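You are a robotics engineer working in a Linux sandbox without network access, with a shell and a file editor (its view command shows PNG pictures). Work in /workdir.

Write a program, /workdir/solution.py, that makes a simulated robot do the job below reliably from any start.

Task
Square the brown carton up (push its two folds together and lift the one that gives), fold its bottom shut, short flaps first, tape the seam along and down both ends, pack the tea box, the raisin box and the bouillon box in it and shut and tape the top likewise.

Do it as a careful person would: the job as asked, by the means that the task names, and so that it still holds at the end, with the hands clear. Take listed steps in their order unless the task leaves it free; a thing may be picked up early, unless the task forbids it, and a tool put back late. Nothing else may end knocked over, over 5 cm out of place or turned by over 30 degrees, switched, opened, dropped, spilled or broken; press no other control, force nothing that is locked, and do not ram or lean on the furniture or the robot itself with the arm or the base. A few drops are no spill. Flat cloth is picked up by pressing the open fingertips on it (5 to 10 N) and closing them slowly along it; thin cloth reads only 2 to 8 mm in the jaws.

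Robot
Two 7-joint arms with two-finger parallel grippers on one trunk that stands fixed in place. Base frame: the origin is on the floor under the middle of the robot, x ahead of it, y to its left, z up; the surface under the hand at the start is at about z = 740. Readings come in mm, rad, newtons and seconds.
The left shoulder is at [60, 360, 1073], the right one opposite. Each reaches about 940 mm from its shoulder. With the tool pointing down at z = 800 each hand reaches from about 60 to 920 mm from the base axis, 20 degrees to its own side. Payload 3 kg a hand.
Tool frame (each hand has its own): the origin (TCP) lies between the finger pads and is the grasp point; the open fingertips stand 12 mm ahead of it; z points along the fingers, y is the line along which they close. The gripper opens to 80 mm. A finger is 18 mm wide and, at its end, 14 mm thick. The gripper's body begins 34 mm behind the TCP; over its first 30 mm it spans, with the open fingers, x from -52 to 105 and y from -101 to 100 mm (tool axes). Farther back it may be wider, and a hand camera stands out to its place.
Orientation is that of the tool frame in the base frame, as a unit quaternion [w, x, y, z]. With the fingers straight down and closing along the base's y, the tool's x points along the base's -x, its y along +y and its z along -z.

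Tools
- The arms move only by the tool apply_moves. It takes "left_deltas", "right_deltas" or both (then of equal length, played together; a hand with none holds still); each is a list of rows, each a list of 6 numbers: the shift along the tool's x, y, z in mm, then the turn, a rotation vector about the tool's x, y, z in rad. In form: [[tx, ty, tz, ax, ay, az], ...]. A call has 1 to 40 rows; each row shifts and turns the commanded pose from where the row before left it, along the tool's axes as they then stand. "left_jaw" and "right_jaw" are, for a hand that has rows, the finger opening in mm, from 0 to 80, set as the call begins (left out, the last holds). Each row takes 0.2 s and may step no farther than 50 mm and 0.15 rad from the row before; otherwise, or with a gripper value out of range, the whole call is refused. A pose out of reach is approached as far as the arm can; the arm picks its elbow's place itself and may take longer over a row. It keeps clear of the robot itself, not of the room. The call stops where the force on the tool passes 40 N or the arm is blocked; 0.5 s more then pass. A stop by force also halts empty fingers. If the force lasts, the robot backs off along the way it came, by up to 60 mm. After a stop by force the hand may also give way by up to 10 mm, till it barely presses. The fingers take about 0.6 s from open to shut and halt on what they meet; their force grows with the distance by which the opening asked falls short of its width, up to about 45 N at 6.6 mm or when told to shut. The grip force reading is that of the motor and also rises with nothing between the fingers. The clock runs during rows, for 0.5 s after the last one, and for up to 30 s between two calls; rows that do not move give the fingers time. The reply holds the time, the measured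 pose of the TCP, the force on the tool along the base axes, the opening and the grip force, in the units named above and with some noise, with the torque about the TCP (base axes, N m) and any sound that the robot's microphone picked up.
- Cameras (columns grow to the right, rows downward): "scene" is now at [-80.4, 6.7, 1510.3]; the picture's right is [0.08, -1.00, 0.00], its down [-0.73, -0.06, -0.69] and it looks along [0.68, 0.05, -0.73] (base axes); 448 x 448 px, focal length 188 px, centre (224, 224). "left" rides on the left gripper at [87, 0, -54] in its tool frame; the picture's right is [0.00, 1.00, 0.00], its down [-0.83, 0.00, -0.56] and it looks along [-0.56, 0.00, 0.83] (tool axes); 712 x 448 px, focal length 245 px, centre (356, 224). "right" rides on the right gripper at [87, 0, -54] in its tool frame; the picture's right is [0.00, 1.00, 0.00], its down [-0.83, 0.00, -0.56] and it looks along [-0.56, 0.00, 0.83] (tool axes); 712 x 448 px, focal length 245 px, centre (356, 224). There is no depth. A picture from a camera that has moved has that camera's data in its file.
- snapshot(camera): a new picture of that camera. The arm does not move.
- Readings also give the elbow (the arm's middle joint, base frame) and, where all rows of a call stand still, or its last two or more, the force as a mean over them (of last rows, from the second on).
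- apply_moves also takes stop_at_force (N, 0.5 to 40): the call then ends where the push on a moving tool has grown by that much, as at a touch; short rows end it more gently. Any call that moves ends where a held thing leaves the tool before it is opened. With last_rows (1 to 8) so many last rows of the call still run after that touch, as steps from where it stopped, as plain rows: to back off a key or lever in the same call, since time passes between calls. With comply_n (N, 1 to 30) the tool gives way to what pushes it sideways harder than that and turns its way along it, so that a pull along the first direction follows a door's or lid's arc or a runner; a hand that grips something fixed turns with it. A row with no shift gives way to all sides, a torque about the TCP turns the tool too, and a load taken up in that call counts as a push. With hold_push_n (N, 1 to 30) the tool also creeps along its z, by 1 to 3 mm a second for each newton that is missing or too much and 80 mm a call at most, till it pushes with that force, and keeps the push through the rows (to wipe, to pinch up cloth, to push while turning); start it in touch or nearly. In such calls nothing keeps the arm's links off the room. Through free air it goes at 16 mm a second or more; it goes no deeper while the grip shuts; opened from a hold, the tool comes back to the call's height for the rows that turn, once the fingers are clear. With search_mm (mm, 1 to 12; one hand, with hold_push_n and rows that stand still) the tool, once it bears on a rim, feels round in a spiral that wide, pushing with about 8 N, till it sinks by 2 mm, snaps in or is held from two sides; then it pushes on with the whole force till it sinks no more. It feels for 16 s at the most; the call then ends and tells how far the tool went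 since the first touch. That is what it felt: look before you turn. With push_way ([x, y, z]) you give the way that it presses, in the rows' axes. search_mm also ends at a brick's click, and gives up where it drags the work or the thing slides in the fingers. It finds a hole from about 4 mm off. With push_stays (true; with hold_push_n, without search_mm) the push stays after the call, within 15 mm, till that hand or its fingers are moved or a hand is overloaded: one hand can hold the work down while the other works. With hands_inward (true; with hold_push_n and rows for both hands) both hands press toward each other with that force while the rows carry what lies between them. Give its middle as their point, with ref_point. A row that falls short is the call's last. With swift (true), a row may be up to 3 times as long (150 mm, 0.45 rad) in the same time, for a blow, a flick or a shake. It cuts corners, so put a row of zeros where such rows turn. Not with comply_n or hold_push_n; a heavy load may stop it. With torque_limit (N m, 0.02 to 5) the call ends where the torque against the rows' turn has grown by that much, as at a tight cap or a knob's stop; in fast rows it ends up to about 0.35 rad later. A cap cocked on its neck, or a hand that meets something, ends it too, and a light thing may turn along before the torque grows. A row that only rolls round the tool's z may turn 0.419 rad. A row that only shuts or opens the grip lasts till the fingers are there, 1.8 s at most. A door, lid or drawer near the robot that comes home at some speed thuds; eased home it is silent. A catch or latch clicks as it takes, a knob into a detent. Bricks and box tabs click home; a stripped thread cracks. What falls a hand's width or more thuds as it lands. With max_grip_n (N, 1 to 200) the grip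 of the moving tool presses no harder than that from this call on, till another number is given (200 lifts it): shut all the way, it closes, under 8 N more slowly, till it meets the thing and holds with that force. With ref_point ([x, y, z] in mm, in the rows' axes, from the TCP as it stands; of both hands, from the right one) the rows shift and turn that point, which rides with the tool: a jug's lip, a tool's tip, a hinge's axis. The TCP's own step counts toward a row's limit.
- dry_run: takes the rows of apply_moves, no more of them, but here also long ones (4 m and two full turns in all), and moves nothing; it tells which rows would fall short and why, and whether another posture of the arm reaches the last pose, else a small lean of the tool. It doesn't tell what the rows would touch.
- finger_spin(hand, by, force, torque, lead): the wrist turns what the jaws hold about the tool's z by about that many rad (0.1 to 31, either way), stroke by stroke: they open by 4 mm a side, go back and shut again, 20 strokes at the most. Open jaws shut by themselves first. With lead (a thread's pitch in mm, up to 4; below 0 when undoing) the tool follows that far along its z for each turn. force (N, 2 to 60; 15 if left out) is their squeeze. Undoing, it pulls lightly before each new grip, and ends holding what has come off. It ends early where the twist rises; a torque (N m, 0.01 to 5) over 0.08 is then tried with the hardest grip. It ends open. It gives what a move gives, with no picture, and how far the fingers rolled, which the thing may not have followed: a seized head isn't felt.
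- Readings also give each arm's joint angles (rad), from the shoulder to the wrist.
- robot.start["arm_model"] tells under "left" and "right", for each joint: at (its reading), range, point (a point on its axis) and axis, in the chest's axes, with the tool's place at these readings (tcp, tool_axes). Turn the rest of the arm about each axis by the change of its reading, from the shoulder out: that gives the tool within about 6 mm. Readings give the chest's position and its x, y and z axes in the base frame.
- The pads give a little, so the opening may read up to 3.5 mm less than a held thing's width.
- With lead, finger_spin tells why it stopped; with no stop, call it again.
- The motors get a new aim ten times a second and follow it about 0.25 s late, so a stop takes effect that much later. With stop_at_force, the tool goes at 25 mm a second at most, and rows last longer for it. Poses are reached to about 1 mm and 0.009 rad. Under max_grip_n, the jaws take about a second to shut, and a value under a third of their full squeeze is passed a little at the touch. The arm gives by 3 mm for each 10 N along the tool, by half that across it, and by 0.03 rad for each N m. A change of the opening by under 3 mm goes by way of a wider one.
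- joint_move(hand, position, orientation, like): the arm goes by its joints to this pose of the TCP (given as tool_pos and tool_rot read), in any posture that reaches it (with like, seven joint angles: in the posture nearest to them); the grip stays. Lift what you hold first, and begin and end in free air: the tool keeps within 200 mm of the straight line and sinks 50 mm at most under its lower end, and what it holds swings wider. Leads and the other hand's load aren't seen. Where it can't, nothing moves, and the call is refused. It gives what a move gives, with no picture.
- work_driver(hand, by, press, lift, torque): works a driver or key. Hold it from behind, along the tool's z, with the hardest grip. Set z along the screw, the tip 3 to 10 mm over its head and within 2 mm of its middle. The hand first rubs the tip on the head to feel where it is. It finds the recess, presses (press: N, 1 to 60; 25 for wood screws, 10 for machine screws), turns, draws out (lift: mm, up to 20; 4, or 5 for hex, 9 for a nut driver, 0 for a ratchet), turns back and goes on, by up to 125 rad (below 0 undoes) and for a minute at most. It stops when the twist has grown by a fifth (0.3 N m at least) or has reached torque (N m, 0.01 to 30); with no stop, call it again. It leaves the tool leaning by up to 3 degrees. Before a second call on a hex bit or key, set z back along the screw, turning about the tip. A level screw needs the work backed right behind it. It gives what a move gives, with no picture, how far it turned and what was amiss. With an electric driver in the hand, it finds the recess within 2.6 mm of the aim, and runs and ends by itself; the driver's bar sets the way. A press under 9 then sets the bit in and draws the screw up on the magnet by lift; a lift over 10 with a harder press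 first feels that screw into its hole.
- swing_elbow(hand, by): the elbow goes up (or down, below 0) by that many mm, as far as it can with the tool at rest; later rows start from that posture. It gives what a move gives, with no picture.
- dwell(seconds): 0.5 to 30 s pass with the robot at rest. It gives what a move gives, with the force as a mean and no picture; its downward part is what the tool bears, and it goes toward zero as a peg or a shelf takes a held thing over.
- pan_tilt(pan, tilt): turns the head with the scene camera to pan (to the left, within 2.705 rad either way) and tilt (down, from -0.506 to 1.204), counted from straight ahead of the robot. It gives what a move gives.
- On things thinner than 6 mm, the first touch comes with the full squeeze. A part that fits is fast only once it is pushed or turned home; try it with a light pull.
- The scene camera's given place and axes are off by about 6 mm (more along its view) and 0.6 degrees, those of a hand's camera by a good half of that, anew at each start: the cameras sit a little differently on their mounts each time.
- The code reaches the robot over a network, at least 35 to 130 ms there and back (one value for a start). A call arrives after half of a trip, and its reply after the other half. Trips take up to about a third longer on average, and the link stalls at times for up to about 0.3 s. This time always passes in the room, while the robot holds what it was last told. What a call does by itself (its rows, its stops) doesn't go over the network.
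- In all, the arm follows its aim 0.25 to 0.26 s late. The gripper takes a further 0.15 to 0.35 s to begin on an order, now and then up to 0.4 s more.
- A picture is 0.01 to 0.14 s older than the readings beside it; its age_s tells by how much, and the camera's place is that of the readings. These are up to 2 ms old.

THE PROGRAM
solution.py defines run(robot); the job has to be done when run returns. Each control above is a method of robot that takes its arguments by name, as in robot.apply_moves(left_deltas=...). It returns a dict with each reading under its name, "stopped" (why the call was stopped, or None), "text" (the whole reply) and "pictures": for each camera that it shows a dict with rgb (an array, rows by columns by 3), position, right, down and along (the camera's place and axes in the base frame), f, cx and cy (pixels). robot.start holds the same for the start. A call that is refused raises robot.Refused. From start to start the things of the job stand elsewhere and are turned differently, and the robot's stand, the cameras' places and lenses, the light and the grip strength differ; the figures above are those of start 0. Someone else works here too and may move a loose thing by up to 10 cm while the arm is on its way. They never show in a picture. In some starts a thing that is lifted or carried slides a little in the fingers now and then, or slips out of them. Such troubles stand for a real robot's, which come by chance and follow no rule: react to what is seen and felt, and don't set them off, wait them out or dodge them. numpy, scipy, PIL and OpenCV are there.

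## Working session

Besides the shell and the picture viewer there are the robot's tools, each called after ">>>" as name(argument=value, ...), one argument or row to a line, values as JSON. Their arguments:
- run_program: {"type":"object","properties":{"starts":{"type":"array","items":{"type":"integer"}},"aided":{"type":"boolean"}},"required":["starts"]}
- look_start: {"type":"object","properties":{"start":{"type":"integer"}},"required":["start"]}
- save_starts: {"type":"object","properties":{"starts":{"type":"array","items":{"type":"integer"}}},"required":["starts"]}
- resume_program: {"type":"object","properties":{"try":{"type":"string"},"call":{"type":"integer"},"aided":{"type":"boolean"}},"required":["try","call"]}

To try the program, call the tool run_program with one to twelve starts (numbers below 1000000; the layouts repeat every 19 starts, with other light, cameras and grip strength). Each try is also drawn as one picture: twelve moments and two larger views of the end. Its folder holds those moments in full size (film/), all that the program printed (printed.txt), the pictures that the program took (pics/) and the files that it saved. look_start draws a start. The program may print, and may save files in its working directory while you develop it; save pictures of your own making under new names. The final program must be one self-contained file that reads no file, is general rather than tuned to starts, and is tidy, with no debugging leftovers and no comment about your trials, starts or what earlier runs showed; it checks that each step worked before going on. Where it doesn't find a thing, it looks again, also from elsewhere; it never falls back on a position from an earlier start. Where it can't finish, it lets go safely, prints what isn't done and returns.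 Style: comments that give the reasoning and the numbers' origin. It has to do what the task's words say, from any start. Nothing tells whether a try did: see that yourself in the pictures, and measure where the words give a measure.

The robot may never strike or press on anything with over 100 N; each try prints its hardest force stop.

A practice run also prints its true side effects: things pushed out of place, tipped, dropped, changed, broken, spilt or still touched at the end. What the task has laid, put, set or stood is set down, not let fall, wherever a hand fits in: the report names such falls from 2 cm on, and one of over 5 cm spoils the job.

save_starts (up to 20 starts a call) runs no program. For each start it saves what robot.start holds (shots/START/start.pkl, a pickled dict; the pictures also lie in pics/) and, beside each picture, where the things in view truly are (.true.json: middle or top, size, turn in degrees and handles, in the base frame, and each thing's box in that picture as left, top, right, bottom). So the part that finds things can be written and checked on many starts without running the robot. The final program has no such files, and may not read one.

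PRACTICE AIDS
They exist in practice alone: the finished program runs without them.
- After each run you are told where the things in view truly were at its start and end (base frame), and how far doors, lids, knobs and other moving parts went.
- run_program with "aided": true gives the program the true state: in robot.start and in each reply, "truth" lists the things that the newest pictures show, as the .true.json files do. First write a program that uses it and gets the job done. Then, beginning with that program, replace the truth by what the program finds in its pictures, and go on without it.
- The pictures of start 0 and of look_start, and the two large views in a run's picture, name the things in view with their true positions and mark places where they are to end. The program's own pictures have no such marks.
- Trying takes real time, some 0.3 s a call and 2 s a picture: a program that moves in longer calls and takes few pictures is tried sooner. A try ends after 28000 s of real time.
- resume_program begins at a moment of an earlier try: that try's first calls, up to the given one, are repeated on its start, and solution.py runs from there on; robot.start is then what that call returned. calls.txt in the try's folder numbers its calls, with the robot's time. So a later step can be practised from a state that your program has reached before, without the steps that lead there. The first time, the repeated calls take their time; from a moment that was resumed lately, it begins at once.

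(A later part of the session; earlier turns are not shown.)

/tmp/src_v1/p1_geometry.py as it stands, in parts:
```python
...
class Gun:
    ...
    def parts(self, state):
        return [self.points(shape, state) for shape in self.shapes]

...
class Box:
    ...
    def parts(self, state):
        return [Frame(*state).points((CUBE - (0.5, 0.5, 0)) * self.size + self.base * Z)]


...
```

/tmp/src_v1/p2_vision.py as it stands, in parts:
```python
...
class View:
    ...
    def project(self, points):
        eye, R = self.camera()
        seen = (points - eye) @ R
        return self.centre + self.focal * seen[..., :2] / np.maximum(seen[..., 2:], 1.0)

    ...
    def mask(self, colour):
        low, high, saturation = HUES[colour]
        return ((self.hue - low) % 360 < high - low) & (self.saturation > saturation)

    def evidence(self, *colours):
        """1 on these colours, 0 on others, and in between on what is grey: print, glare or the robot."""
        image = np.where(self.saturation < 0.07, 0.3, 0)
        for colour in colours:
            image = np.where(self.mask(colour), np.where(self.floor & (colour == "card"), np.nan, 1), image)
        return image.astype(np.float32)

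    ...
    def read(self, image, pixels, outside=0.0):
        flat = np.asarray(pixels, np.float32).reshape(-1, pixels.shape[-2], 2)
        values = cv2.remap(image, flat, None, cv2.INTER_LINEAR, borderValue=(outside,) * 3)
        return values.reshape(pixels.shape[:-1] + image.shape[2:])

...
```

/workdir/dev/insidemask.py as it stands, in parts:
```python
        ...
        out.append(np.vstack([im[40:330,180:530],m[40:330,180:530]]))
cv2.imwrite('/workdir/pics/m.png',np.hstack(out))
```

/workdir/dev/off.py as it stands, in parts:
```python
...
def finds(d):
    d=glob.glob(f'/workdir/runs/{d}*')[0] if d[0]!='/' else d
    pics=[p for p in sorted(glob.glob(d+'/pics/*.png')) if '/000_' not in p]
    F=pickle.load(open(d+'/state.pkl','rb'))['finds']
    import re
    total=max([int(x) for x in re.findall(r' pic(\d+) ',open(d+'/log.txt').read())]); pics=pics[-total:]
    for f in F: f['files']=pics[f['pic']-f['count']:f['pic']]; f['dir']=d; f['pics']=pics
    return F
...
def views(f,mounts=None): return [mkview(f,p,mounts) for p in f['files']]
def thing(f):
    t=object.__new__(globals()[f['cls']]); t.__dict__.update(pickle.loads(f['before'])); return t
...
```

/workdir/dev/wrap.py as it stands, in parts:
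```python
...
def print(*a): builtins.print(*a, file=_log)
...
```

```bash
cd /workdir && cat src/p1_geometry.py src/p3_rig.py
```

```text
"""Set up a flat carton, tape its bottom, pack three boxes in it, and shut and tape its top.

Lengths are in mm, angles in degrees, forces in N, places in the robot's base frame.
A pose is a pair (position, 3 x 3 axes).

The carton weighs under 1 N and a crease takes about 0.3 N m to bend, so one hand alone would only
shove it about. Every fold is therefore made by both hands against each other, or by one while the
other holds, and the carton is turned between steps so that the flaps in work lie left and right.
"""
import contextlib
import copy
import itertools
import math

import cv2
import numpy as np
from scipy.spatial.transform import Rotation

# ---------------------------------------------------------------- geometry

X, Y, Z = np.eye(3)
SIDES = {"left": 1, "right": -1}
TABLE = 740.0


def vec(*numbers):
    return np.array(numbers, float)


def norm(v):
    return float(np.linalg.norm(v))


def sin(angle):
    return math.sin(math.radians(angle))


def cos(angle):
    return math.cos(math.radians(angle))


def wrap(angle, period=360):
    return (angle + period / 2) % period - period / 2


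def span(start, end, step):
    """Even steps from start to end, both included, none longer than step."""
    return np.linspace(start, end, max(1, math.ceil(abs(end - start) / step)) + 1)


def heading(angle):
    return vec(cos(angle), sin(angle), 0)


def turn(axis, angle):
    return cv2.Rodrigues(np.asarray(axis, float) * math.radians(angle))[0]


def axes(fingers, camera_side):
    return np.column_stack([camera_side, np.cross(fingers, camera_side), fingers])


def leaning(out, lean):
    """Axes of a hand whose camera is on the side `out` and whose wrist leans that way from upright."""
    return axes(-cos(lean) * Z - sin(lean) * out, cos(lean) * out - sin(lean) * Z)


DOWN = leaning(-X, 0)


def with_point(point, R, at):
    """The pose with axes R that brings `point` of the tool frame to the place `at`."""
    return np.asarray(at, float) - R @ np.asarray(point, float), R


class Frame:
    """A place and heading on the table. Heights stay those of the base frame."""

    def __init__(self, x, y, yaw=0.0):
        self.origin, self.yaw, self.R = vec(x, y, 0), yaw, turn(Z, yaw)

    def points(self, P):
        return self.origin + np.asarray(P, float) @ self.R.T

    def local(self, P):
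        return (np.asarray(P, float) - self.origin) @ self.R

    def pose(self, pose):
        return self.points(pose[0]), self.R @ pose[1]

    def toward(self, other, part):
        x, y, _ = self.origin + part * (other.origin - self.origin)
        return Frame(x, y, self.yaw + part * (other.yaw - self.yaw))


# ---------------------------------------------------------------- the things, as sets of convex parts

# The sizes below are measured on the things themselves. For being found in pictures, each thing has:
#   state, doubt   the numbers that place and shape it, and how unsure each is before a look
#   colours        those of its parts
#   blot           height and size of the first colour's patch, and how far from that the thing's middle may be
#   sectors        the ranges of headings from each of which a search keeps its best guess
#   guises()       other ways in which it may be found: fallen on another side, half open, with flaps sprung up

CUBE = np.array(list(itertools.product((0, 1), repeat=3)), float)

# The carton is 210 x 150 mm inside, of 3.5 mm board. Heights count from the middle of its walls.
LENGTH, WIDTH, BOARD, FLAP = 210.0, 150.0, 3.5, 75.0
END, SIDE = (LENGTH + BOARD) / 2, (WIDTH + BOARD) / 2   # from the middle to a short, a long flap's crease
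SHORT_CREASE, LONG_CREASE = 47.0, 51.0                  # the long flaps fold over the short ones
SEALED = LONG_CREASE + BOARD / 2                        # to the outside of a shut end
OPEN = LONG_CREASE + FLAP                               # to the edge of an open one

BOXES = {"tea": (105.0, 56.0, 40.0), "raisin": (85.0, 54.0, 30.0), "bouillon": (75.0, 45.0, 32.0)}

# The tape gun lies on its side. Its frame has x from the handle toward the roller, and z up.
GUN_HEIGHT = 29.0                       # of that frame over the table
# The gun is held on its handle, as near the reel as the fingers fit. Even there its weight turns it
# between the pads till the handle's end lies against the hand, at 19 degrees; so it is taken that way.
GUN_GRIP, GUN_HOLD = vec(-41, -16.7, 0), leaning(-X, 19)
GUN_ROLLER = vec(142, -50.5, 0)
ROLLER_RADIUS = 12.0


def block(low, high):
    return np.asarray(low, float) + CUBE * np.subtract(high, low)


def drum(x, y, radius, *heights):
    return np.array([vec(x, y, z) + radius * heading(angle) for z in heights for angle in range(0, 360, 15)])


GUN_HANDLE = np.vstack([block(vec(-152.5, -27.7, -17) + bevel, vec(-22, -5.7, 15) - bevel)
                        for bevel in 3.5 - 3.5 * np.eye(3)])
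GUN_HUB, GUN_REEL = drum(37, 9.8, 37.4, 24), drum(37, 9.8, 53.5, -25, 23)
# The nose is the roller with the tape's run to it from the reel.
GUN_NOSE = np.vstack([drum(*GUN_ROLLER[:2], ROLLER_RADIUS, -25, 23), drum(85, 35, 0.5, -25, 23)])
GUN_PLATE = vec((149, -49, -28), (64, 20, -28), (-42, 20, -28), (-42, -34, -28), (139, -56, -28))


class Gun:
    """State: x, y, yaw, and how far its nose is tipped up. After a fall it may also be rolled about its handle."""
    name = "tape gun"
    blot, sectors = (785, 120, 110), [range(low, low + 60, 6) for low in range(-180, 180, 60)]
    RESTS = [(0, 0), (-90, 24), (-90, -27), (90, 7), (180, 0)]      # roll and tip with which it comes to rest

    def __init__(self, place=(0, 0, 0), roll=0, tip=0):
        self.roll = roll
        # The tape has the carton's colour, so it is matched only where the red hub is hidden.
        self.colours = ["red", "card", "card", "steel"] if roll else ["red"]
        self.shapes = [GUN_HANDLE, GUN_REEL, GUN_NOSE, GUN_PLATE] if roll else [GUN_HANDLE, GUN_HUB]
        # Upside down the fingers have to stay behind the side plate; on edge they grip it too.
        offset, self.width = {0: ((0, 0, 0), 22.0), 90: ((6, 0, -7), 44.0), 180: ((-18, 0, 0), 22.0)}[abs(roll)]
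        self.grip = GUN_GRIP + offset
        self.state, self.doubt = vec(*place, tip), vec(30, 30, 15, 10 if roll else 0.01)

    def frame(self):
        return Frame(*self.state[:3])

    def guises(self):
        return [vars(Gun(self.state[:3], *rest)) for rest in self.RESTS]

    def points(self, P, state):
        R = turn(Y, -state[3]) @ turn(X, self.roll)
        height = max(GUN_HEIGHT, -min(np.vstack([GUN_REEL, GUN_NOSE]) @ R[2]))
        return Frame(*state[:3]).points(P @ R.T + (TABLE + height) * Z)

    def parts(self, state):
        return [self.points(shape, state) for shape in self.shapes]

    def grasp(self):
        return self.points(self.grip, self.state), self.frame().R @ turn(Y, -self.state[3]) @ GUN_HOLD


class Box:
    """State: x, y, yaw. The size is given as it lies: length, width, height."""
    sectors = [range(-90, 90, 6)]
    ON_FLAP = TABLE + 107   # a spread flap sags till it is nearly level, so a box that falls on it may stay there

    def __init__(self, name, size):
        self.name, self.colours, self.size, self.base = name + " box", [name], vec(*size), TABLE
        self.state, self.doubt = np.zeros(3), vec(30, 30, 20)
        self.home = None    # the hand's pose when it was taken for packing

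    def frame(self):
        return Frame(*self.state[:3])

    @property
    def blot(self):
        return self.base + 20, 60, 30

    def guises(self):
        return [{"size": self.size[order], "base": base} for order in ([0, 2, 1], [0, 1, 2])
                for base in ([TABLE, self.ON_FLAP] if self.home else [TABLE])]

    def parts(self, state):
        return [Frame(*state).points((CUBE - (0.5, 0.5, 0)) * self.size + self.base * Z)]


class Carton:
    """State: x, y, yaw, the angle between its walls, and how far the four flaps in work are folded in.

    Its own axes are a (along the seam), b (across) and c (out of the end in work). Standing or
    lying, yaw is the heading of a; on end, that of c. The flaps are those at +a, -a, +b and -b.
    """
    name, colours = "carton", ["card"]
    blot, sectors = (747, 260, 70), [range(-90, 90, 6)]
    ATTITUDES = {"standing": np.eye(3), "lying": np.column_stack([X, Z, -Y]), "on end": np.column_stack([-Z, Y, X])}

    def __init__(self, attitude, sealed, x, y, yaw, corner=90.0, flaps=(0, 0, 0, 0)):
        self.attitude, self.sealed = attitude, sealed     # sealed: the end that is not in work is shut
        self.state = vec(x, y, yaw, corner, *flaps)
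        self.doubt = vec(30, 30, 15, 5, 10, 10, 10, 10)

    def frame(self, quarter=0):
        """The carton's place; with quarter = 90, turned so that the seam runs along the frame's y."""
        x, y, yaw = self.state[:3]
        return Frame(x, y, yaw - quarter)

    @property
    def middle(self):
        """Height of the walls' middle when it stands."""
        return TABLE + (SEALED if self.sealed else OPEN)

    @property
    def rim(self):
        return self.middle + LONG_CREASE

    @property
    def flaps(self):
        return self.state[4:]

    def guises(self):
        if self.attitude == "lying":
            return [{"state": vec(*self.state[:3], corner, 0, 0, 0, 0), "doubt": vec(30, 30, 15, 10, 1, 1, 1, 1)}
                    for corner in (163, 138, 114)]
        return [{"state": vec(*self.state[:4], *np.minimum(self.flaps, (60, 60, 42, 42)))}]

    def parts(self, state):
        a, b = X * LENGTH / 2, heading(state[3]) * WIDTH / 2
        panels = []
        for (middle, along, crease), fold in zip(
                ((a, b, SHORT_CREASE), (-a, -b, SHORT_CREASE), (b, -a, LONG_CREASE), (-b, a, LONG_CREASE)), state[4:]):
            out = vec(along[1], -along[0], 0) / norm(along)
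            centre = middle + out * BOARD / 2
            panels.append((centre - crease * Z, 2 * along, BOARD * out, 2 * crease * Z))
            # The slots between the flaps take about 2.5 mm off each of their sides.
            slotted = 2 * along * (1 - 2.5 / norm(along))
            for up, angle in ((Z, fold), (-Z, 90.0 * self.sealed)):
                panels.append((centre + crease * up, slotted, BOARD * (cos(angle) * out + sin(angle) * up),
                               FLAP * (cos(angle) * up - sin(angle) * out)))
        panels = np.array(panels)
        corners = (panels[:, :1] + (CUBE - (0.5, 0.5, 0)) @ panels[:, 1:]) @ self.ATTITUDES[self.attitude].T
        height = {"standing": self.middle, "lying": TABLE + BOARD + b[1], "on end": TABLE + BOARD + LENGTH / 2}
        return list(Frame(*state[:3]).points(corners + height[self.attitude] * Z))


# ---------------------------------------------------------------- moving

class Trouble(Exception):
    """A step that did not work, in words."""


SHOULDERS = {hand: vec(60, 360 * side, 1073) for hand, side in SIDES.items()}
# Joint angles with the elbow up and a little outward, for a hand above the work.
ELBOW_UP = [0.1, 0.0, 0.3, 2.2, 0.25, 0.8, -0.9]
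# The two edges of the fingertips: on the camera's side, which is the lower one when the hand leans, and opposite.
HEEL, TOE = vec(9, 0, 12), vec(-9, 0, 12)
# Blocks in the tool frame around the gripper's body, its camera and the wrist, with about 8 to spare.
HAND = [((-32, -109, -105), (32, 109, -26)), ((0, -32, -105), (122, 32, -35)), ((-62, -62, -260), (62, 62, -85))]


def reaches(hand, pose, spare=14):
    """Whether the arm's 719 are enough: its wrist joint lies 209 behind the TCP and 88 off the tool's axis."""
    x, y, z = (SHOULDERS[hand] - pose[0]) @ pose[1]
    return math.hypot(math.hypot(x, y) - 88, z + 209) < 719 - spare


def shifted(pose, by):
    return pose[0] + by, pose[1]


def at_height(pose, z):
    return shifted(pose, (z - pose[0][2]) * Z)


def row(start, end):
    """Shift and turn from one pose to another, in the axes of the first."""
    return np.concatenate([(end[0] - start[0]) @ start[1], Rotation.from_matrix(start[1].T @ end[1]).as_rotvec()])


def after(pose, step):
    return pose[0] + pose[1] @ step[:3], pose[1] @ cv2.Rodrigues(step[3:])[0]


def both(value):
    return dict.fromkeys(SIDES, value)


class Rig:
    """The robot, moved by poses in the base frame."""

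    def __init__(self, robot):
        self.robot, self.reply = robot, robot.start
        self.aim = {hand: self.pose(hand) for hand in SIDES}
        self.mounts = {hand: np.zeros(6) for hand in SIDES}
        self.casts = both(None)

    def pose(self, hand):
        w, x, y, z = self.reply[hand + "_tool_rot"]
        return vec(*self.reply[hand + "_tool_pos"]), Rotation.from_quat([x, y, z, w]).as_matrix()

    def force(self, hand):
        return vec(*self.reply[hand + "_wrist_force"])

    def width(self, hand):
        return self.reply[hand + "_width"]

    def heard(self, sound):
        return sound in str(self.reply.get("heard"))

    def look(self, *hands):
        return [View(self.robot.snapshot(camera=hand)["pictures"][hand], self.casts[hand], self.mounts[hand])
                for hand in hands]

    def call(self, control, **arguments):
        try:
            self.reply = control(**arguments)
        except self.robot.Refused as refusal:
            raise Trouble(str(refusal)) from refusal
        return self.reply["stopped"]

    def move(self, legs, step=40.0, jaws=None, rest=0, **options):
        """Leads the hands straight from leg to leg (each a dict of hand: pose), `step` mm in 0.2 s at most.

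        Returns whether a touch that was asked for ended the move. Any other stop is a Trouble.
        """
        jaws = jaws or {}
        hands = [hand for hand in SIDES if hand in jaws or any(hand in leg for leg in legs)]
        track = [dict(self.aim)]
        for leg in legs:
            start = track[-1]
            ways = {hand: row(start[hand], leg.get(hand, start[hand])) for hand in hands}
            count = int(max(max(norm(way[:3]) / step, norm(way[3:]) / 0.14) for way in ways.values()) - 0.01) + 1
            track += [{hand: after(start[hand], ways[hand] * k / count) for hand in hands} for k in range(1, count + 1)]
        track += track[-1:] * rest
        for first in range(0, len(track) - 1, 40):
            part = track[first:first + 41]
            rows = {hand + "_deltas": [row(a[hand], b[hand]).tolist() for a, b in zip(part, part[1:])]
                    for hand in hands}
            openings = {hand + "_jaw": float(width) for hand, width in jaws.items() if first == 0}
            stop = self.call(self.robot.apply_moves, **rows, **openings, **options)
            short = "out of reach" in self.reply["text"]
            # Rows count from the commanded poses. After a stop those are where the hands stand.
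            if stop:
                self.aim = {hand: self.pose(hand) for hand in SIDES}
                if "as much as was asked" in stop:
                    return True
                raise Trouble(stop)
            for hand in hands:
                # An unloaded hand is within 1 mm of its pose, so leaning on the reading keeps errors from adding up.
                trust = 1 if short else vec(0.5, 0.5, 0.5, 0.1, 0.1, 0.1) * (norm(self.force(hand)) < 1.5)
                self.aim[hand] = after(part[-1][hand], trust * row(part[-1][hand], self.pose(hand)))
            if short and max(norm(self.aim[hand][0] - part[-1][hand][0]) for hand in hands) > 20:
                raise Trouble("a pose is out of reach")
        return False

    def unwind(self, hand):
        """The arm picks its elbow's place itself, and in time lets it wander inward, into the other's way."""
        if abs(self.reply[hand + "_joint angles"][2] - ELBOW_UP[2]) > 0.5:
            self.call(self.robot.joint_move, hand=hand, position=self.reply[hand + "_tool_pos"],
                      orientation=self.reply[hand + "_tool_rot"], like=ELBOW_UP)
            self.aim[hand] = self.pose(hand)

    def go(self, hand, *poses, jaw=None, **options):
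        return self.move([{hand: pose} for pose in poses], jaws=None if jaw is None else {hand: jaw}, **options)

    def shift(self, hand, by, **options):
        return self.go(hand, shifted(self.aim[hand], by), **options)

    def press(self, hand, toward, least, weight=0.0):
        """Shifts the hand till it presses with `least` or a little more, or what it holds pries the jaws apart."""
        # The arm gives by about 1 mm for each newton at the roller, and by less than half that at the fingers.
        width, give, way, step = self.width(hand), 1.0, 0.0, 0.0
        for _ in range(9):
            lack = least + 2.5 - (weight - self.force(hand)) @ toward
            if abs(lack) < 2.5 or self.width(hand) > width + 0.6:
                return way * toward
            if lack * step < 0:
                give /= 2.5
            step = np.clip(give * lack, -4, 4)
            self.shift(hand, step * toward, rest=5)
            way += step
        raise Trouble(f"the {hand} hand does not bear on the carton")

    def grip(self, hand, width, force=200):
        self.go(hand, self.aim[hand], jaw=width, max_grip_n=force)
        return self.width(hand)


# ---------------------------------------------------------------- poses of the hands at the carton

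# A finger's corners along its length: it thickens from 14 at its end to 25 near the gripper's body.
FINGERS = np.array([(x, side * np.interp(z, (-22, -5), (25, 14)), z)
                    for x in (-9, 9) for side in (-1, 1) for z in np.arange(-34, 12.1, 0.5)])


def at_flap(crease, out, fold, radius, R, inside=False):
    """Fingers with axes R against a flap that is folded in by `fold`, their tips `radius` from its crease."""
    along = cos(fold) * Z - sin(fold) * out
    face = (cos(fold) * out + sin(fold) * Z) * (-1 if inside else 1)
    corners = (FINGERS - 12 * Z) @ R.T
    sunk = -(corners[radius + corners @ along <= FLAP] @ face).min()
    return with_point(12 * Z, R, crease + radius * along + (sunk + BOARD / 2) * face)


def clamp(frame, x, z, half, pitch, lean=45):
    """Both hands against opposite walls. They lean outward, so that only the fingertips touch."""
    return {hand: frame.pose(with_point(TOE, turn(Y, pitch) @ leaning(side * Y, lean), (x, side * half, z)))
            for hand, side in SIDES.items()}


def overlooking(hand, place):
    """An upright hand, over all that stands on the table, whose camera has the place near the middle of its picture."""
    out = (SHOULDERS[hand] - place) * (1, 1, 0)
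    return place + max(90, norm(out) - 760) * out / norm(out) + 1000 * Z, leaning(out / norm(out), 0)


def on_seam(frame, x, y, z):
    """The open left hand turned across the seam by 15 degrees, so that a fingertip is on each long flap."""
    return frame.pose(with_point(HEEL, leaning(heading(105), 45), (x, y, z)))
```

```bash
cd /workdir && ls; ls tries 2>/dev/null | tail -30; cat dev/off.py; cat dev/build.py; cat dev/lg.sh; cat dev/sum.sh
```

```text
dev
pics
runs
shots
solution.py
src
start0
import sys,glob,pickle,time; sys.path.insert(0,'/workdir/dev')
from tools import load
for f in sorted(glob.glob('/workdir/src/p*.py')): exec(open(f).read())
np.set_printoptions(precision=2,suppress=True,linewidth=200)
def finds(d):
    d=glob.glob(f'/workdir/runs/{d}*')[0] if d[0]!='/' else d
    pics=[p for p in sorted(glob.glob(d+'/pics/*.png')) if '/000_' not in p]
    F=pickle.load(open(d+'/state.pkl','rb'))['finds']
    import re
    total=max([int(x) for x in re.findall(r' pic(\d+) ',open(d+'/log.txt').read())]); pics=pics[-total:]
    for f in F: f['files']=pics[f['pic']-f['count']:f['pic']]; f['dir']=d; f['pics']=pics
    return F
def mkview(f,p,mounts=None):
    h='left' if 'left' in p else 'right'; t=object.__new__(Table); t.__dict__.update(f['table'])
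    v=View(load(p),f['casts'][h],(mounts or f['mounts'])[h]); v.leave_out_floor(t); return v
def views(f,mounts=None): return [mkview(f,p,mounts) for p in f['files']]
def thing(f):
    t=object.__new__(globals()[f['cls']]); t.__dict__.update(pickle.loads(f['before'])); return t
def draw(v,things):
    im=np.clip(v.rgb,0,255).astype(np.uint8)[:,:,::-1].copy()
    for t in things:
        for p in outline(v,t)[4]: cv2.circle(im,(int(round(p[0]*4)),int(round(p[1]*4))),3,(255,0,255),-1,cv2.LINE_AA,2)
    return im
#!/usr/bin/env python3
# build.py final | build.py LAST [trydir stage] [+extra.py]
import sys,glob,pickle,base64
src=''.join(open(f).read()+('\n' if i<3 else '') for i,f in enumerate(sorted(glob.glob('/workdir/src/p*.py'))))
a=[x for x in sys.argv[1:] if x[0]!='+']; ex=[x[1:] for x in sys.argv[1:] if x[0]=='+']
if a[0]!='final':
    res=[]
    for m,p in [('        self.carton.state[2] = 90 + wrap(frame.yaw - 90', '        print("SLOT", round(ahead, 2), round(behind, 2), frame.yaw)\n'), ('        return vec(sorted(seam)[2]', '        print("TAPE", np.round(seam, 2).tolist(), np.round(ends, 2).tolist())\n'), ('        return blot[:, 1].mean()', '        print("AREA", box.name, 4 * len(blot), blot.mean(axis=0), math.degrees(math.atan2(2 * xy, xx - yy)) / 2)\n')]:
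        assert src.count(m)==1,m; src=src.replace(m,p+m)
    for t,k in zip(a[1::2],a[2::2]):
        f=glob.glob(f'/workdir/runs/{t}*/**/state.pkl',recursive=True)[0]; st=pickle.load(open(f,'rb'))['states'][int(k)] if int(k)<100 else pickle.load(open(f.replace('state.pkl','drops.pkl'),'rb'))[int(k)]
        res.append(base64.b64encode(st)); print(f.split('/')[3],'resume at call',pickle.loads(st)[1])
    src+=open('/workdir/dev/wrap.py').read()+f'LAST={a[0]}\nRESUME={res!r}\n'+''.join(open(e).read() for e in ex)
open('/workdir/solution.py','w').write(src); compile(src,'s','exec')
#!/bin/bash
# lg.sh try from to
sed -n "/^ #$2 /,/^ #$3 /p" /workdir/runs/$1/log.txt | grep -v ' pic[0-9]* \(left\|right\)$' | sed 's/(the readings are from after the stop); the commanded pose is now the measured one//; s/the force on the tool passed its limit//' | cut -c1-${4:-210}
#!/bin/bash
/workdir/dev/show.sh 0 $1 | sed 's/(the readings are from after the stop); the commanded pose is now the measured one//; s/; the commanded pose is now the measured one//; s/the force on the tool passed its limit//; s/approached as far as the arm can//' | cut -c1-230
```

```bash
cd /workdir && cat > /tmp/a.py <<'E'
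exec(open('/workdir/dev/off.py').read())
F=finds('102_start303')
for i,f in enumerate(F[:40]):
    print(i,f['cls'],thing(f).name,[p.split('/')[-1] for p in f['files']],{k:v for k,v in f.items() if k in('q','ok','best')})
print(F[0].keys())
E
python3 /tmp/a.py; grep -n "q=\|FIND" runs/102_start303/log.txt | head -50
```

```text
0 Carton carton ['002_left.png', '003_right.png', '005_left.png', '006_right.png', '009_left.png', '010_right.png'] {}
1 Gun tape gun ['002_left.png', '003_right.png', '005_left.png', '006_right.png', '009_left.png', '010_right.png'] {}
2 Box tea box ['002_left.png', '003_right.png', '005_left.png', '006_right.png', '009_left.png', '010_right.png'] {}
3 Box raisin box ['002_left.png', '003_right.png', '005_left.png', '006_right.png', '009_left.png', '010_right.png'] {}
4 Box bouillon box ['002_left.png', '003_right.png', '005_left.png', '006_right.png', '009_left.png', '010_right.png'] {}
5 Box tea box ['013_left.png'] {}
6 Box tea box ['024_left.png'] {}
7 Box tea box ['028_left.png'] {}
8 Box bouillon box ['031_left.png'] {}
9 Box bouillon box ['042_left.png'] {}
10 Box raisin box ['045_left.png'] {}
11 Box raisin box ['049_left.png'] {}
12 Box raisin box ['051_left.png'] {}
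13 Box raisin box ['055_left.png'] {}
14 Box raisin box ['058_left.png'] {}
15 Box raisin box ['062_left.png'] {}
16 Box raisin box ['064_left.png'] {}
17 Box raisin box ['068_left.png'] {}
18 Box raisin box ['071_left.png'] {}
19 Box raisin box ['074_left.png'] {}
20 Box raisin box ['077_left.png'] {}
21 Box raisin box ['080_left.png'] {}
22 Carton carton ['084_left.png', '085_right.png'] {}
23 Box raisin box ['087_left.png'] {}
24 Box raisin box ['098_left.png'] {}
25 Box raisin box ['101_left.png'] {}
26 Box raisin box ['110_left.png'] {}
27 Carton carton ['119_left.png', '120_right.png'] {}
28 Carton carton ['128_left.png', '129_right.png'] {}
29 Carton carton ['142_left.png', '143_right.png'] {}
30 Carton carton ['150_left.png', '151_right.png'] {}
31 Carton carton ['157_left.png', '158_right.png'] {}
32 Carton carton ['164_left.png', '165_right.png'] {}
33 Carton carton ['174_left.png', '175_right.png'] {}
34 Carton carton ['188_right.png'] {}
35 Gun tape gun ['190_right.png'] {}
36 Gun tape gun ['225_right.png'] {}
37 Carton carton ['227_left.png', '228_right.png'] {}
38 Carton carton ['241_left.png', '242_right.png'] {}
39 Carton carton ['250_left.png', '251_right.png'] {}
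dict_keys(['n', 'pic', 'count', 'cls', 'before', 'after', 'truth', 'mounts', 'casts', 'table', 'files', 'dir', 'pics'])
11:  FIND#9 carton ok q[0.95] (730,-293,92,178,0,0,0,0) err(0.2 0.3 0.2)
12:  FIND#9 tape gun ok q[0.85] (831,-638,31,0) err(-1.2 -0.2 -0.5)
13:  FIND#9 tea box ok q[0.62, 0.32, 0.62, 0.63, 0.32, 0.63, 0.62, 0.32, 0.62, 0.62, 0.33, 0.62] (663,28,-2) err(-0.0 0.7 -0.1)
14:  FIND#9 raisin box ok q[0.84] (834,49,-6) err(-0.1 0.2 -0.4)
15:  FIND#9 bouillon box ok q[0.82] (707,114,-9) err(-0.0 -0.7 0.0)
21:  FIND#11 tea box ok q[0.69, 0.25, 0.69, 0.73, 0.22, 0.73, 0.51, 0.23, 0.51, 0.6, 0.26, 0.6] (664,26,178) err(1.3 -0.8 0.0)
31:  FIND#20 tea box NO q[0.53, 0.42, 0.53, 0.53, 0.41, 0.53, 0.53, 0.41, 0.53, 0.53, 0.41, 0.53] (625,322,90) err(-1.2 -0.9 0.0)
35:  FIND#23 tea box ok q[0.54, 0.8, 0.54, 0.48, 0.8, 0.48, 0.48, 0.8, 0.48, 0.48, 0.8, 0.48] (627,325,89) err(1.3 2.4 -0.7)
38:  FIND#25 bouillon box ok q[0.95] (708,114,171) err(1.1 -0.7 0.2)
48:  FIND#34 bouillon box ok q[1.0] (683,252,90) err(0.3 -1.0 -0.2)
51:  FIND#36 raisin box NO q[0.54, 0.29, 0.54, 0.53, 0.29, 0.53, 0.54, 0.29, 0.54, 0.54, 0.14, 0.54] (834,49,174) err(-0.1 0.2 -0.4)
55:  FIND#39 raisin box ok q[0.94] (834,50,173) err(0.3 1.3 -1.1)
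58:  FIND#41 raisin box NO q[0.53, 0.32, 0.53, 0.53, 0.31, 0.53, 0.53, 0.32, 0.53, 0.53, 0.31, 0.53] (834,50,173) err(0.3 1.3 -1.1)
62:  FIND#44 raisin box ok q[0.94] (834,51,173) err(0.1 1.7 -0.9)
65:  FIND#46 raisin box NO q[0.54, 0.32, 0.54, 0.54, 0.32, 0.54, 0.54, 0.32, 0.54, 0.54, 0.32, 0.54] (834,51,173) err(0.1 1.7 -0.9)
69:  FIND#49 raisin box ok q[0.94] (834,51,173) err(0.1 1.5 -1.2)
72:  FIND#51 raisin box NO q[0.52, 0.3, 0.52, 0.52, 0.13, 0.52, 0.52, 0.3, 0.52, 0.52, 0.14, 0.52] (834,51,173) err(0.1 1.5 -1.2)
76:  FIND#54 raisin box ok q[0.94] (834,51,173) err(0.0 1.7 -1.4)
79:  FIND#56 raisin box NO q[0.53, 0.32, 0.53, 0.53, 0.29, 0.53, 0.53, 0.32, 0.53, 0.55, 0.29, 0.55] (834,51,173) err(0.0 1.7 -1.4)
83:  FIND#59 raisin box ok q[0.94] (834,50,173) err(-0.0 1.4 -1.2)
86:  FIND#61 raisin box NO q[0.53, 0.3, 0.53, 0.53, 0.29, 0.53, 0.53, 0.3, 0.53, 0.53, 0.12, 0.53] (834,50,173) err(-0.0 1.4 -1.2)
90:  FIND#64 raisin box ok q[0.94] (834,50,173) err(0.2 1.1 -1.0)
96:  FIND#68 carton ok q[0.94] (729,-293,92,178,0,0,0,0) err(-0.6 -0.3 0.4)
99:  FIND#70 raisin box ok q[0.54, 0.33, 0.54, 0.58, 0.3, 0.58, 0.54, 0.33, 0.54, 0.6, 0.3, 0.6] (837,48,174) err(3.1 -1.0 0.3)
109:  FIND#79 raisin box ok q[0.68, 0.32, 0.68, 0.68, 0.32, 0.68, 0.68, 0.31, 0.68, 0.68, 0.32, 0.68] (749,337,90) err(0.7 -3.2 0.1)
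112:  FIND#81 raisin box ok q[0.98] (749,339,90) err(0.7 -0.9 -0.1)
121:  FIND#89 raisin box ok q[0.88] (745,317,89) err(0.4 -0.9 -1.0)
132:  FIND#98 carton ok q[0.92] (729,-293,92,178,0,0,0,0) err(-1.0 -0.3 0.3)
140:  FIND#105 carton ok q[0.82] (697,-103,89,178,0,0,0,0) err(-0.7 -0.9 -0.6)
152:  FIND#116 carton ok q[0.92] (701,-135,90,120,4,-1,2,4) err(3.2 0.0 0.8)
161:  FIND#123 carton ok q[0.82] (672,-28,93,79,1,2,1,2) err(-0.2 -0.4 -0.1)
169:  FIND#129 carton ok q[0.84] (672,-29,86,91,3,2,1,1) err(-0.0 0.5 -0.1)
177:  FIND#135 carton ok q[0.91] (673,-28,85,90,61,59,0,2) err(0.5 -1.8 -0.0)
188:  FIND#144 carton ok q[0.85] (676,-35,1,89,60,59,0,1) err(-1.5 -1.3 0.6)
201:  FIND#155 carton ok q[0.87] (684,-37,-2,88,90,90,90,88) err(-1.5 1.2 -1.8)
205:  FIND#157 tape gun ok q[1.0] (831,-638,31,0) err(-0.9 0.2 -0.3)
237:  FIND#188 tape gun ok q[1.0] (834,-636,31,0) err(-0.7 0.6 -0.2)
241:  FIND#191 carton ok q[0.93] (685,-30,1,87,87,90,86,85) err(-1.4 -0.8 -0.4)
257:  FIND#204 carton ok q[0.74, 0.74, 0.5, 0.5, 0.5, 0.5, 0.16, 0.16] (674,-36,0,93,-3,0,1,3) err(0.9 -4.3 -89.3)
267:  FIND#212 carton ok q[0.88] (673,-32,-1,92,1,0,2,2) err(-1.3 -1.1 0.3)
282:  FIND#225 carton ok q[0.84] (673,-29,90,93,2,2,-65,1) err(-0.5 -1.4 0.0)
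290:  FIND#231 carton ok q[0.74, 0.74, 0.74, 0.74, 0.74, 0.74, 0.74, 0.74] (674,-30,88,92,-62,-61,-66,1) err(-0.6 -0.4 -0.0)
295:  FIND#234 tea box ok q[0.45, 0.8, 0.45, 0.43, 0.79, 0.43, 0.4, 0.77, 0.4, 0.41, 0.8, 0.41] (626,318,90) err(0.0 -4.7 -0.0)
309:  FIND#247 carton ok q[0.86] (676,-36,88,93,-64,-63,-68,-1) err(0.5 -3.0 0.8)
317:  FIND#252 raisin box ok q[0.78] (771,318,91) err(0.7 -0.8 0.8)
331:  FIND#265 carton ok q[0.82] (676,-36,88,92,-63,-63,-66,0) err(0.2 -2.0 1.1)
339:  FIND#270 bouillon box ok q[1.0] (683,253,90) err(0.4 -0.2 -0.0)
351:  FIND#281 carton ok q[0.82] (676,-37,88,92,-63,-63,-66,-1) err(-0.0 -2.3 0.9)
363:  FIND#290 carton ok q[0.78] (675,-37,88,93,61,61,-66,1) err(-0.9 -1.8 -0.4)
374:  FIND#299 carton ok q[0.95] (674,-31,0,93,61,61,-66,0) err(-2.0 -0.6 0.3)
```

```bash
cd /workdir && cat > /tmp/a.py <<'E'
exec(open('/workdir/dev/off.py').read())
F=finds('102_start303')
rows=[]
for i in (5,6,7,10):
    f=F[i]; v=views(f)[-1]; t=thing(f)
    c=v.project(np.vstack(t.parts(t.state))).mean(axis=0).astype(int)
    x0=int(np.clip(c[0]-110,0,712-220)); y0=int(np.clip(c[1]-110,0,448-220))
    cut=lambda a:a[y0:y0+220,x0:x0+220]
    im=np.clip(v.rgb,0,255).astype(np.uint8)[:,:,::-1]
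    ev=(np.nan_to_num(v.evidence(*t.colours))*255).astype(np.uint8)
    tb=(v.mask('table')*255).astype(np.uint8)
    hsv=np.dstack([(v.hue%360)/2,np.clip(v.saturation*800,0,255),np.full(v.shape,255)]).astype(np.uint8)
    rows.append(np.hstack([cut(im),cv2.cvtColor(cut(ev),cv2.COLOR_GRAY2BGR),cv2.cvtColor(cut(tb),cv2.COLOR_GRAY2BGR),cut(cv2.cvtColor(hsv,cv2.COLOR_HSV2BGR))]))
    print(i,v.cast,f['casts'])
    for dx in range(-90,91,15):
        x=c[0]+dx; y=c[1]+25
        if 0<=x<712: print('   ',dx,v.rgb[y-2:y+3,x-2:x+3].mean(axis=(0,1)),round(float(v.hue[y,x]%360)),round(float(v.saturation[y,x]),2))
cv2.imwrite('/workdir/pics/m.png',cv2.resize(np.vstack(rows),None,fx=1.3,fy=1.3))
E
python3 /tmp/a.py
```

```text
5 [-0.11 -0.15] {'left': array([-0.11, -0.12], dtype=float32), 'right': array([-0.12, -0.13], dtype=float32)}
    -90 [172.69 191.27 172.92] 242 0.13
    -75 [175.94 194.24 177.3 ] 241 0.12
    -60 [168.27 185.9  170.5 ] 240 0.11
    -45 [161.89 178.78 167.6 ] 233 0.1
    -30 [165.61 208.95 191.62] 207 0.24
    -15 [178.64 215.8  200.79] 208 0.21
    0 [156.03 205.54 185.6 ] 207 0.26
    15 [196.3  222.14 212.12] 218 0.1
    30 [170.6  212.29 195.55] 208 0.16
    45 [114.89 128.73 118.33] 233 0.12
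    60 [113.5  128.09 114.67] 237 0.15
    75 [95.71 95.96 57.92] 276 0.56
    90 [228.53 204.34  88.81] 281 0.75
6 [-0.1  -0.09] {'left': array([-0.11, -0.12], dtype=float32), 'right': array([-0.12, -0.13], dtype=float32)}
    -90 [122.35 111.07  99.91] 307 0.21
    -75 [146.04 130.75 113.6 ] 303 0.24
    -60 [147.97 133.43 117.18] 304 0.23
    -45 [112.39 112.43  94.33] 275 0.25
    -30 [104.86 150.91 118.27] 225 0.37
    -15 [131.71 166.85 141.55] 237 0.2
    0 [ 66.19 126.4   85.19] 217 0.76
    15 [132.28 168.64 142.75] 231 0.25
    30 [ 99.92 147.04 114.22] 220 0.55
    45 [113.16 128.73 112.78] 243 0.22
    60 [129.62 145.53 129.5 ] 244 0.2
    75 [144.16 160.38 143.49] 246 0.19
    90 [149.49 165.31 149.29] 247 0.18
7 [-0.1  -0.11] {'left': array([-0.11, -0.12], dtype=float32), 'right': array([-0.12, -0.13], dtype=float32)}
    -90 [158.3  174.97 158.06] 245 0.17
    -75 [156.69 173.   156.4 ] 246 0.17
    -60 [149.14 165.58 148.51] 246 0.17
    -45 [139.21 154.91 137.75] 248 0.18
    -30 [ 96.56 142.89 110.49] 219 0.53
    -15 [ 85.09 134.09  96.77] 221 0.61
    0 [ 82.   132.68  93.4 ] 221 0.65
    15 [ 82.26 132.4   92.92] 221 0.65
    30 [ 89.16 136.47  98.51] 223 0.59
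    45 [114.12 112.48  90.77] 281 0.28
    60 [111.22  97.2   78.62] 303 0.3
    75 [103.07  88.34  68.51] 302 0.35
    90 [97.49 83.99 66.16] 302 0.32
10 [-0.11 -0.14] {'left': array([-0.11, -0.12], dtype=float32), 'right': array([-0.12, -0.13], dtype=float32)}
    -90 [149.31 165.49 150.  ] 244 0.13
    -75 [143.41 158.62 145.03] 244 0.12
    -60 [132.34 146.56 134.44] 243 0.12
    -45 [123.13 135.12 128.92] 237 0.1
    -30 [160.87 151.99 190.97] 64 0.22
    -15 [163.73 154.92 191.5 ] 63 0.22
    0 [158.5  149.97 188.41] 64 0.22
    15 [188.26 181.96 206.92] 56 0.16
    30 [157.06 148.35 186.75] 64 0.22
    45 [107.18 117.91 110.45] 242 0.12
    60 [127.81 143.06 128.84] 243 0.14
    75 [134.88 150.86 133.49] 245 0.16
    90 [139.16 154.98 136.73] 247 0.16
```

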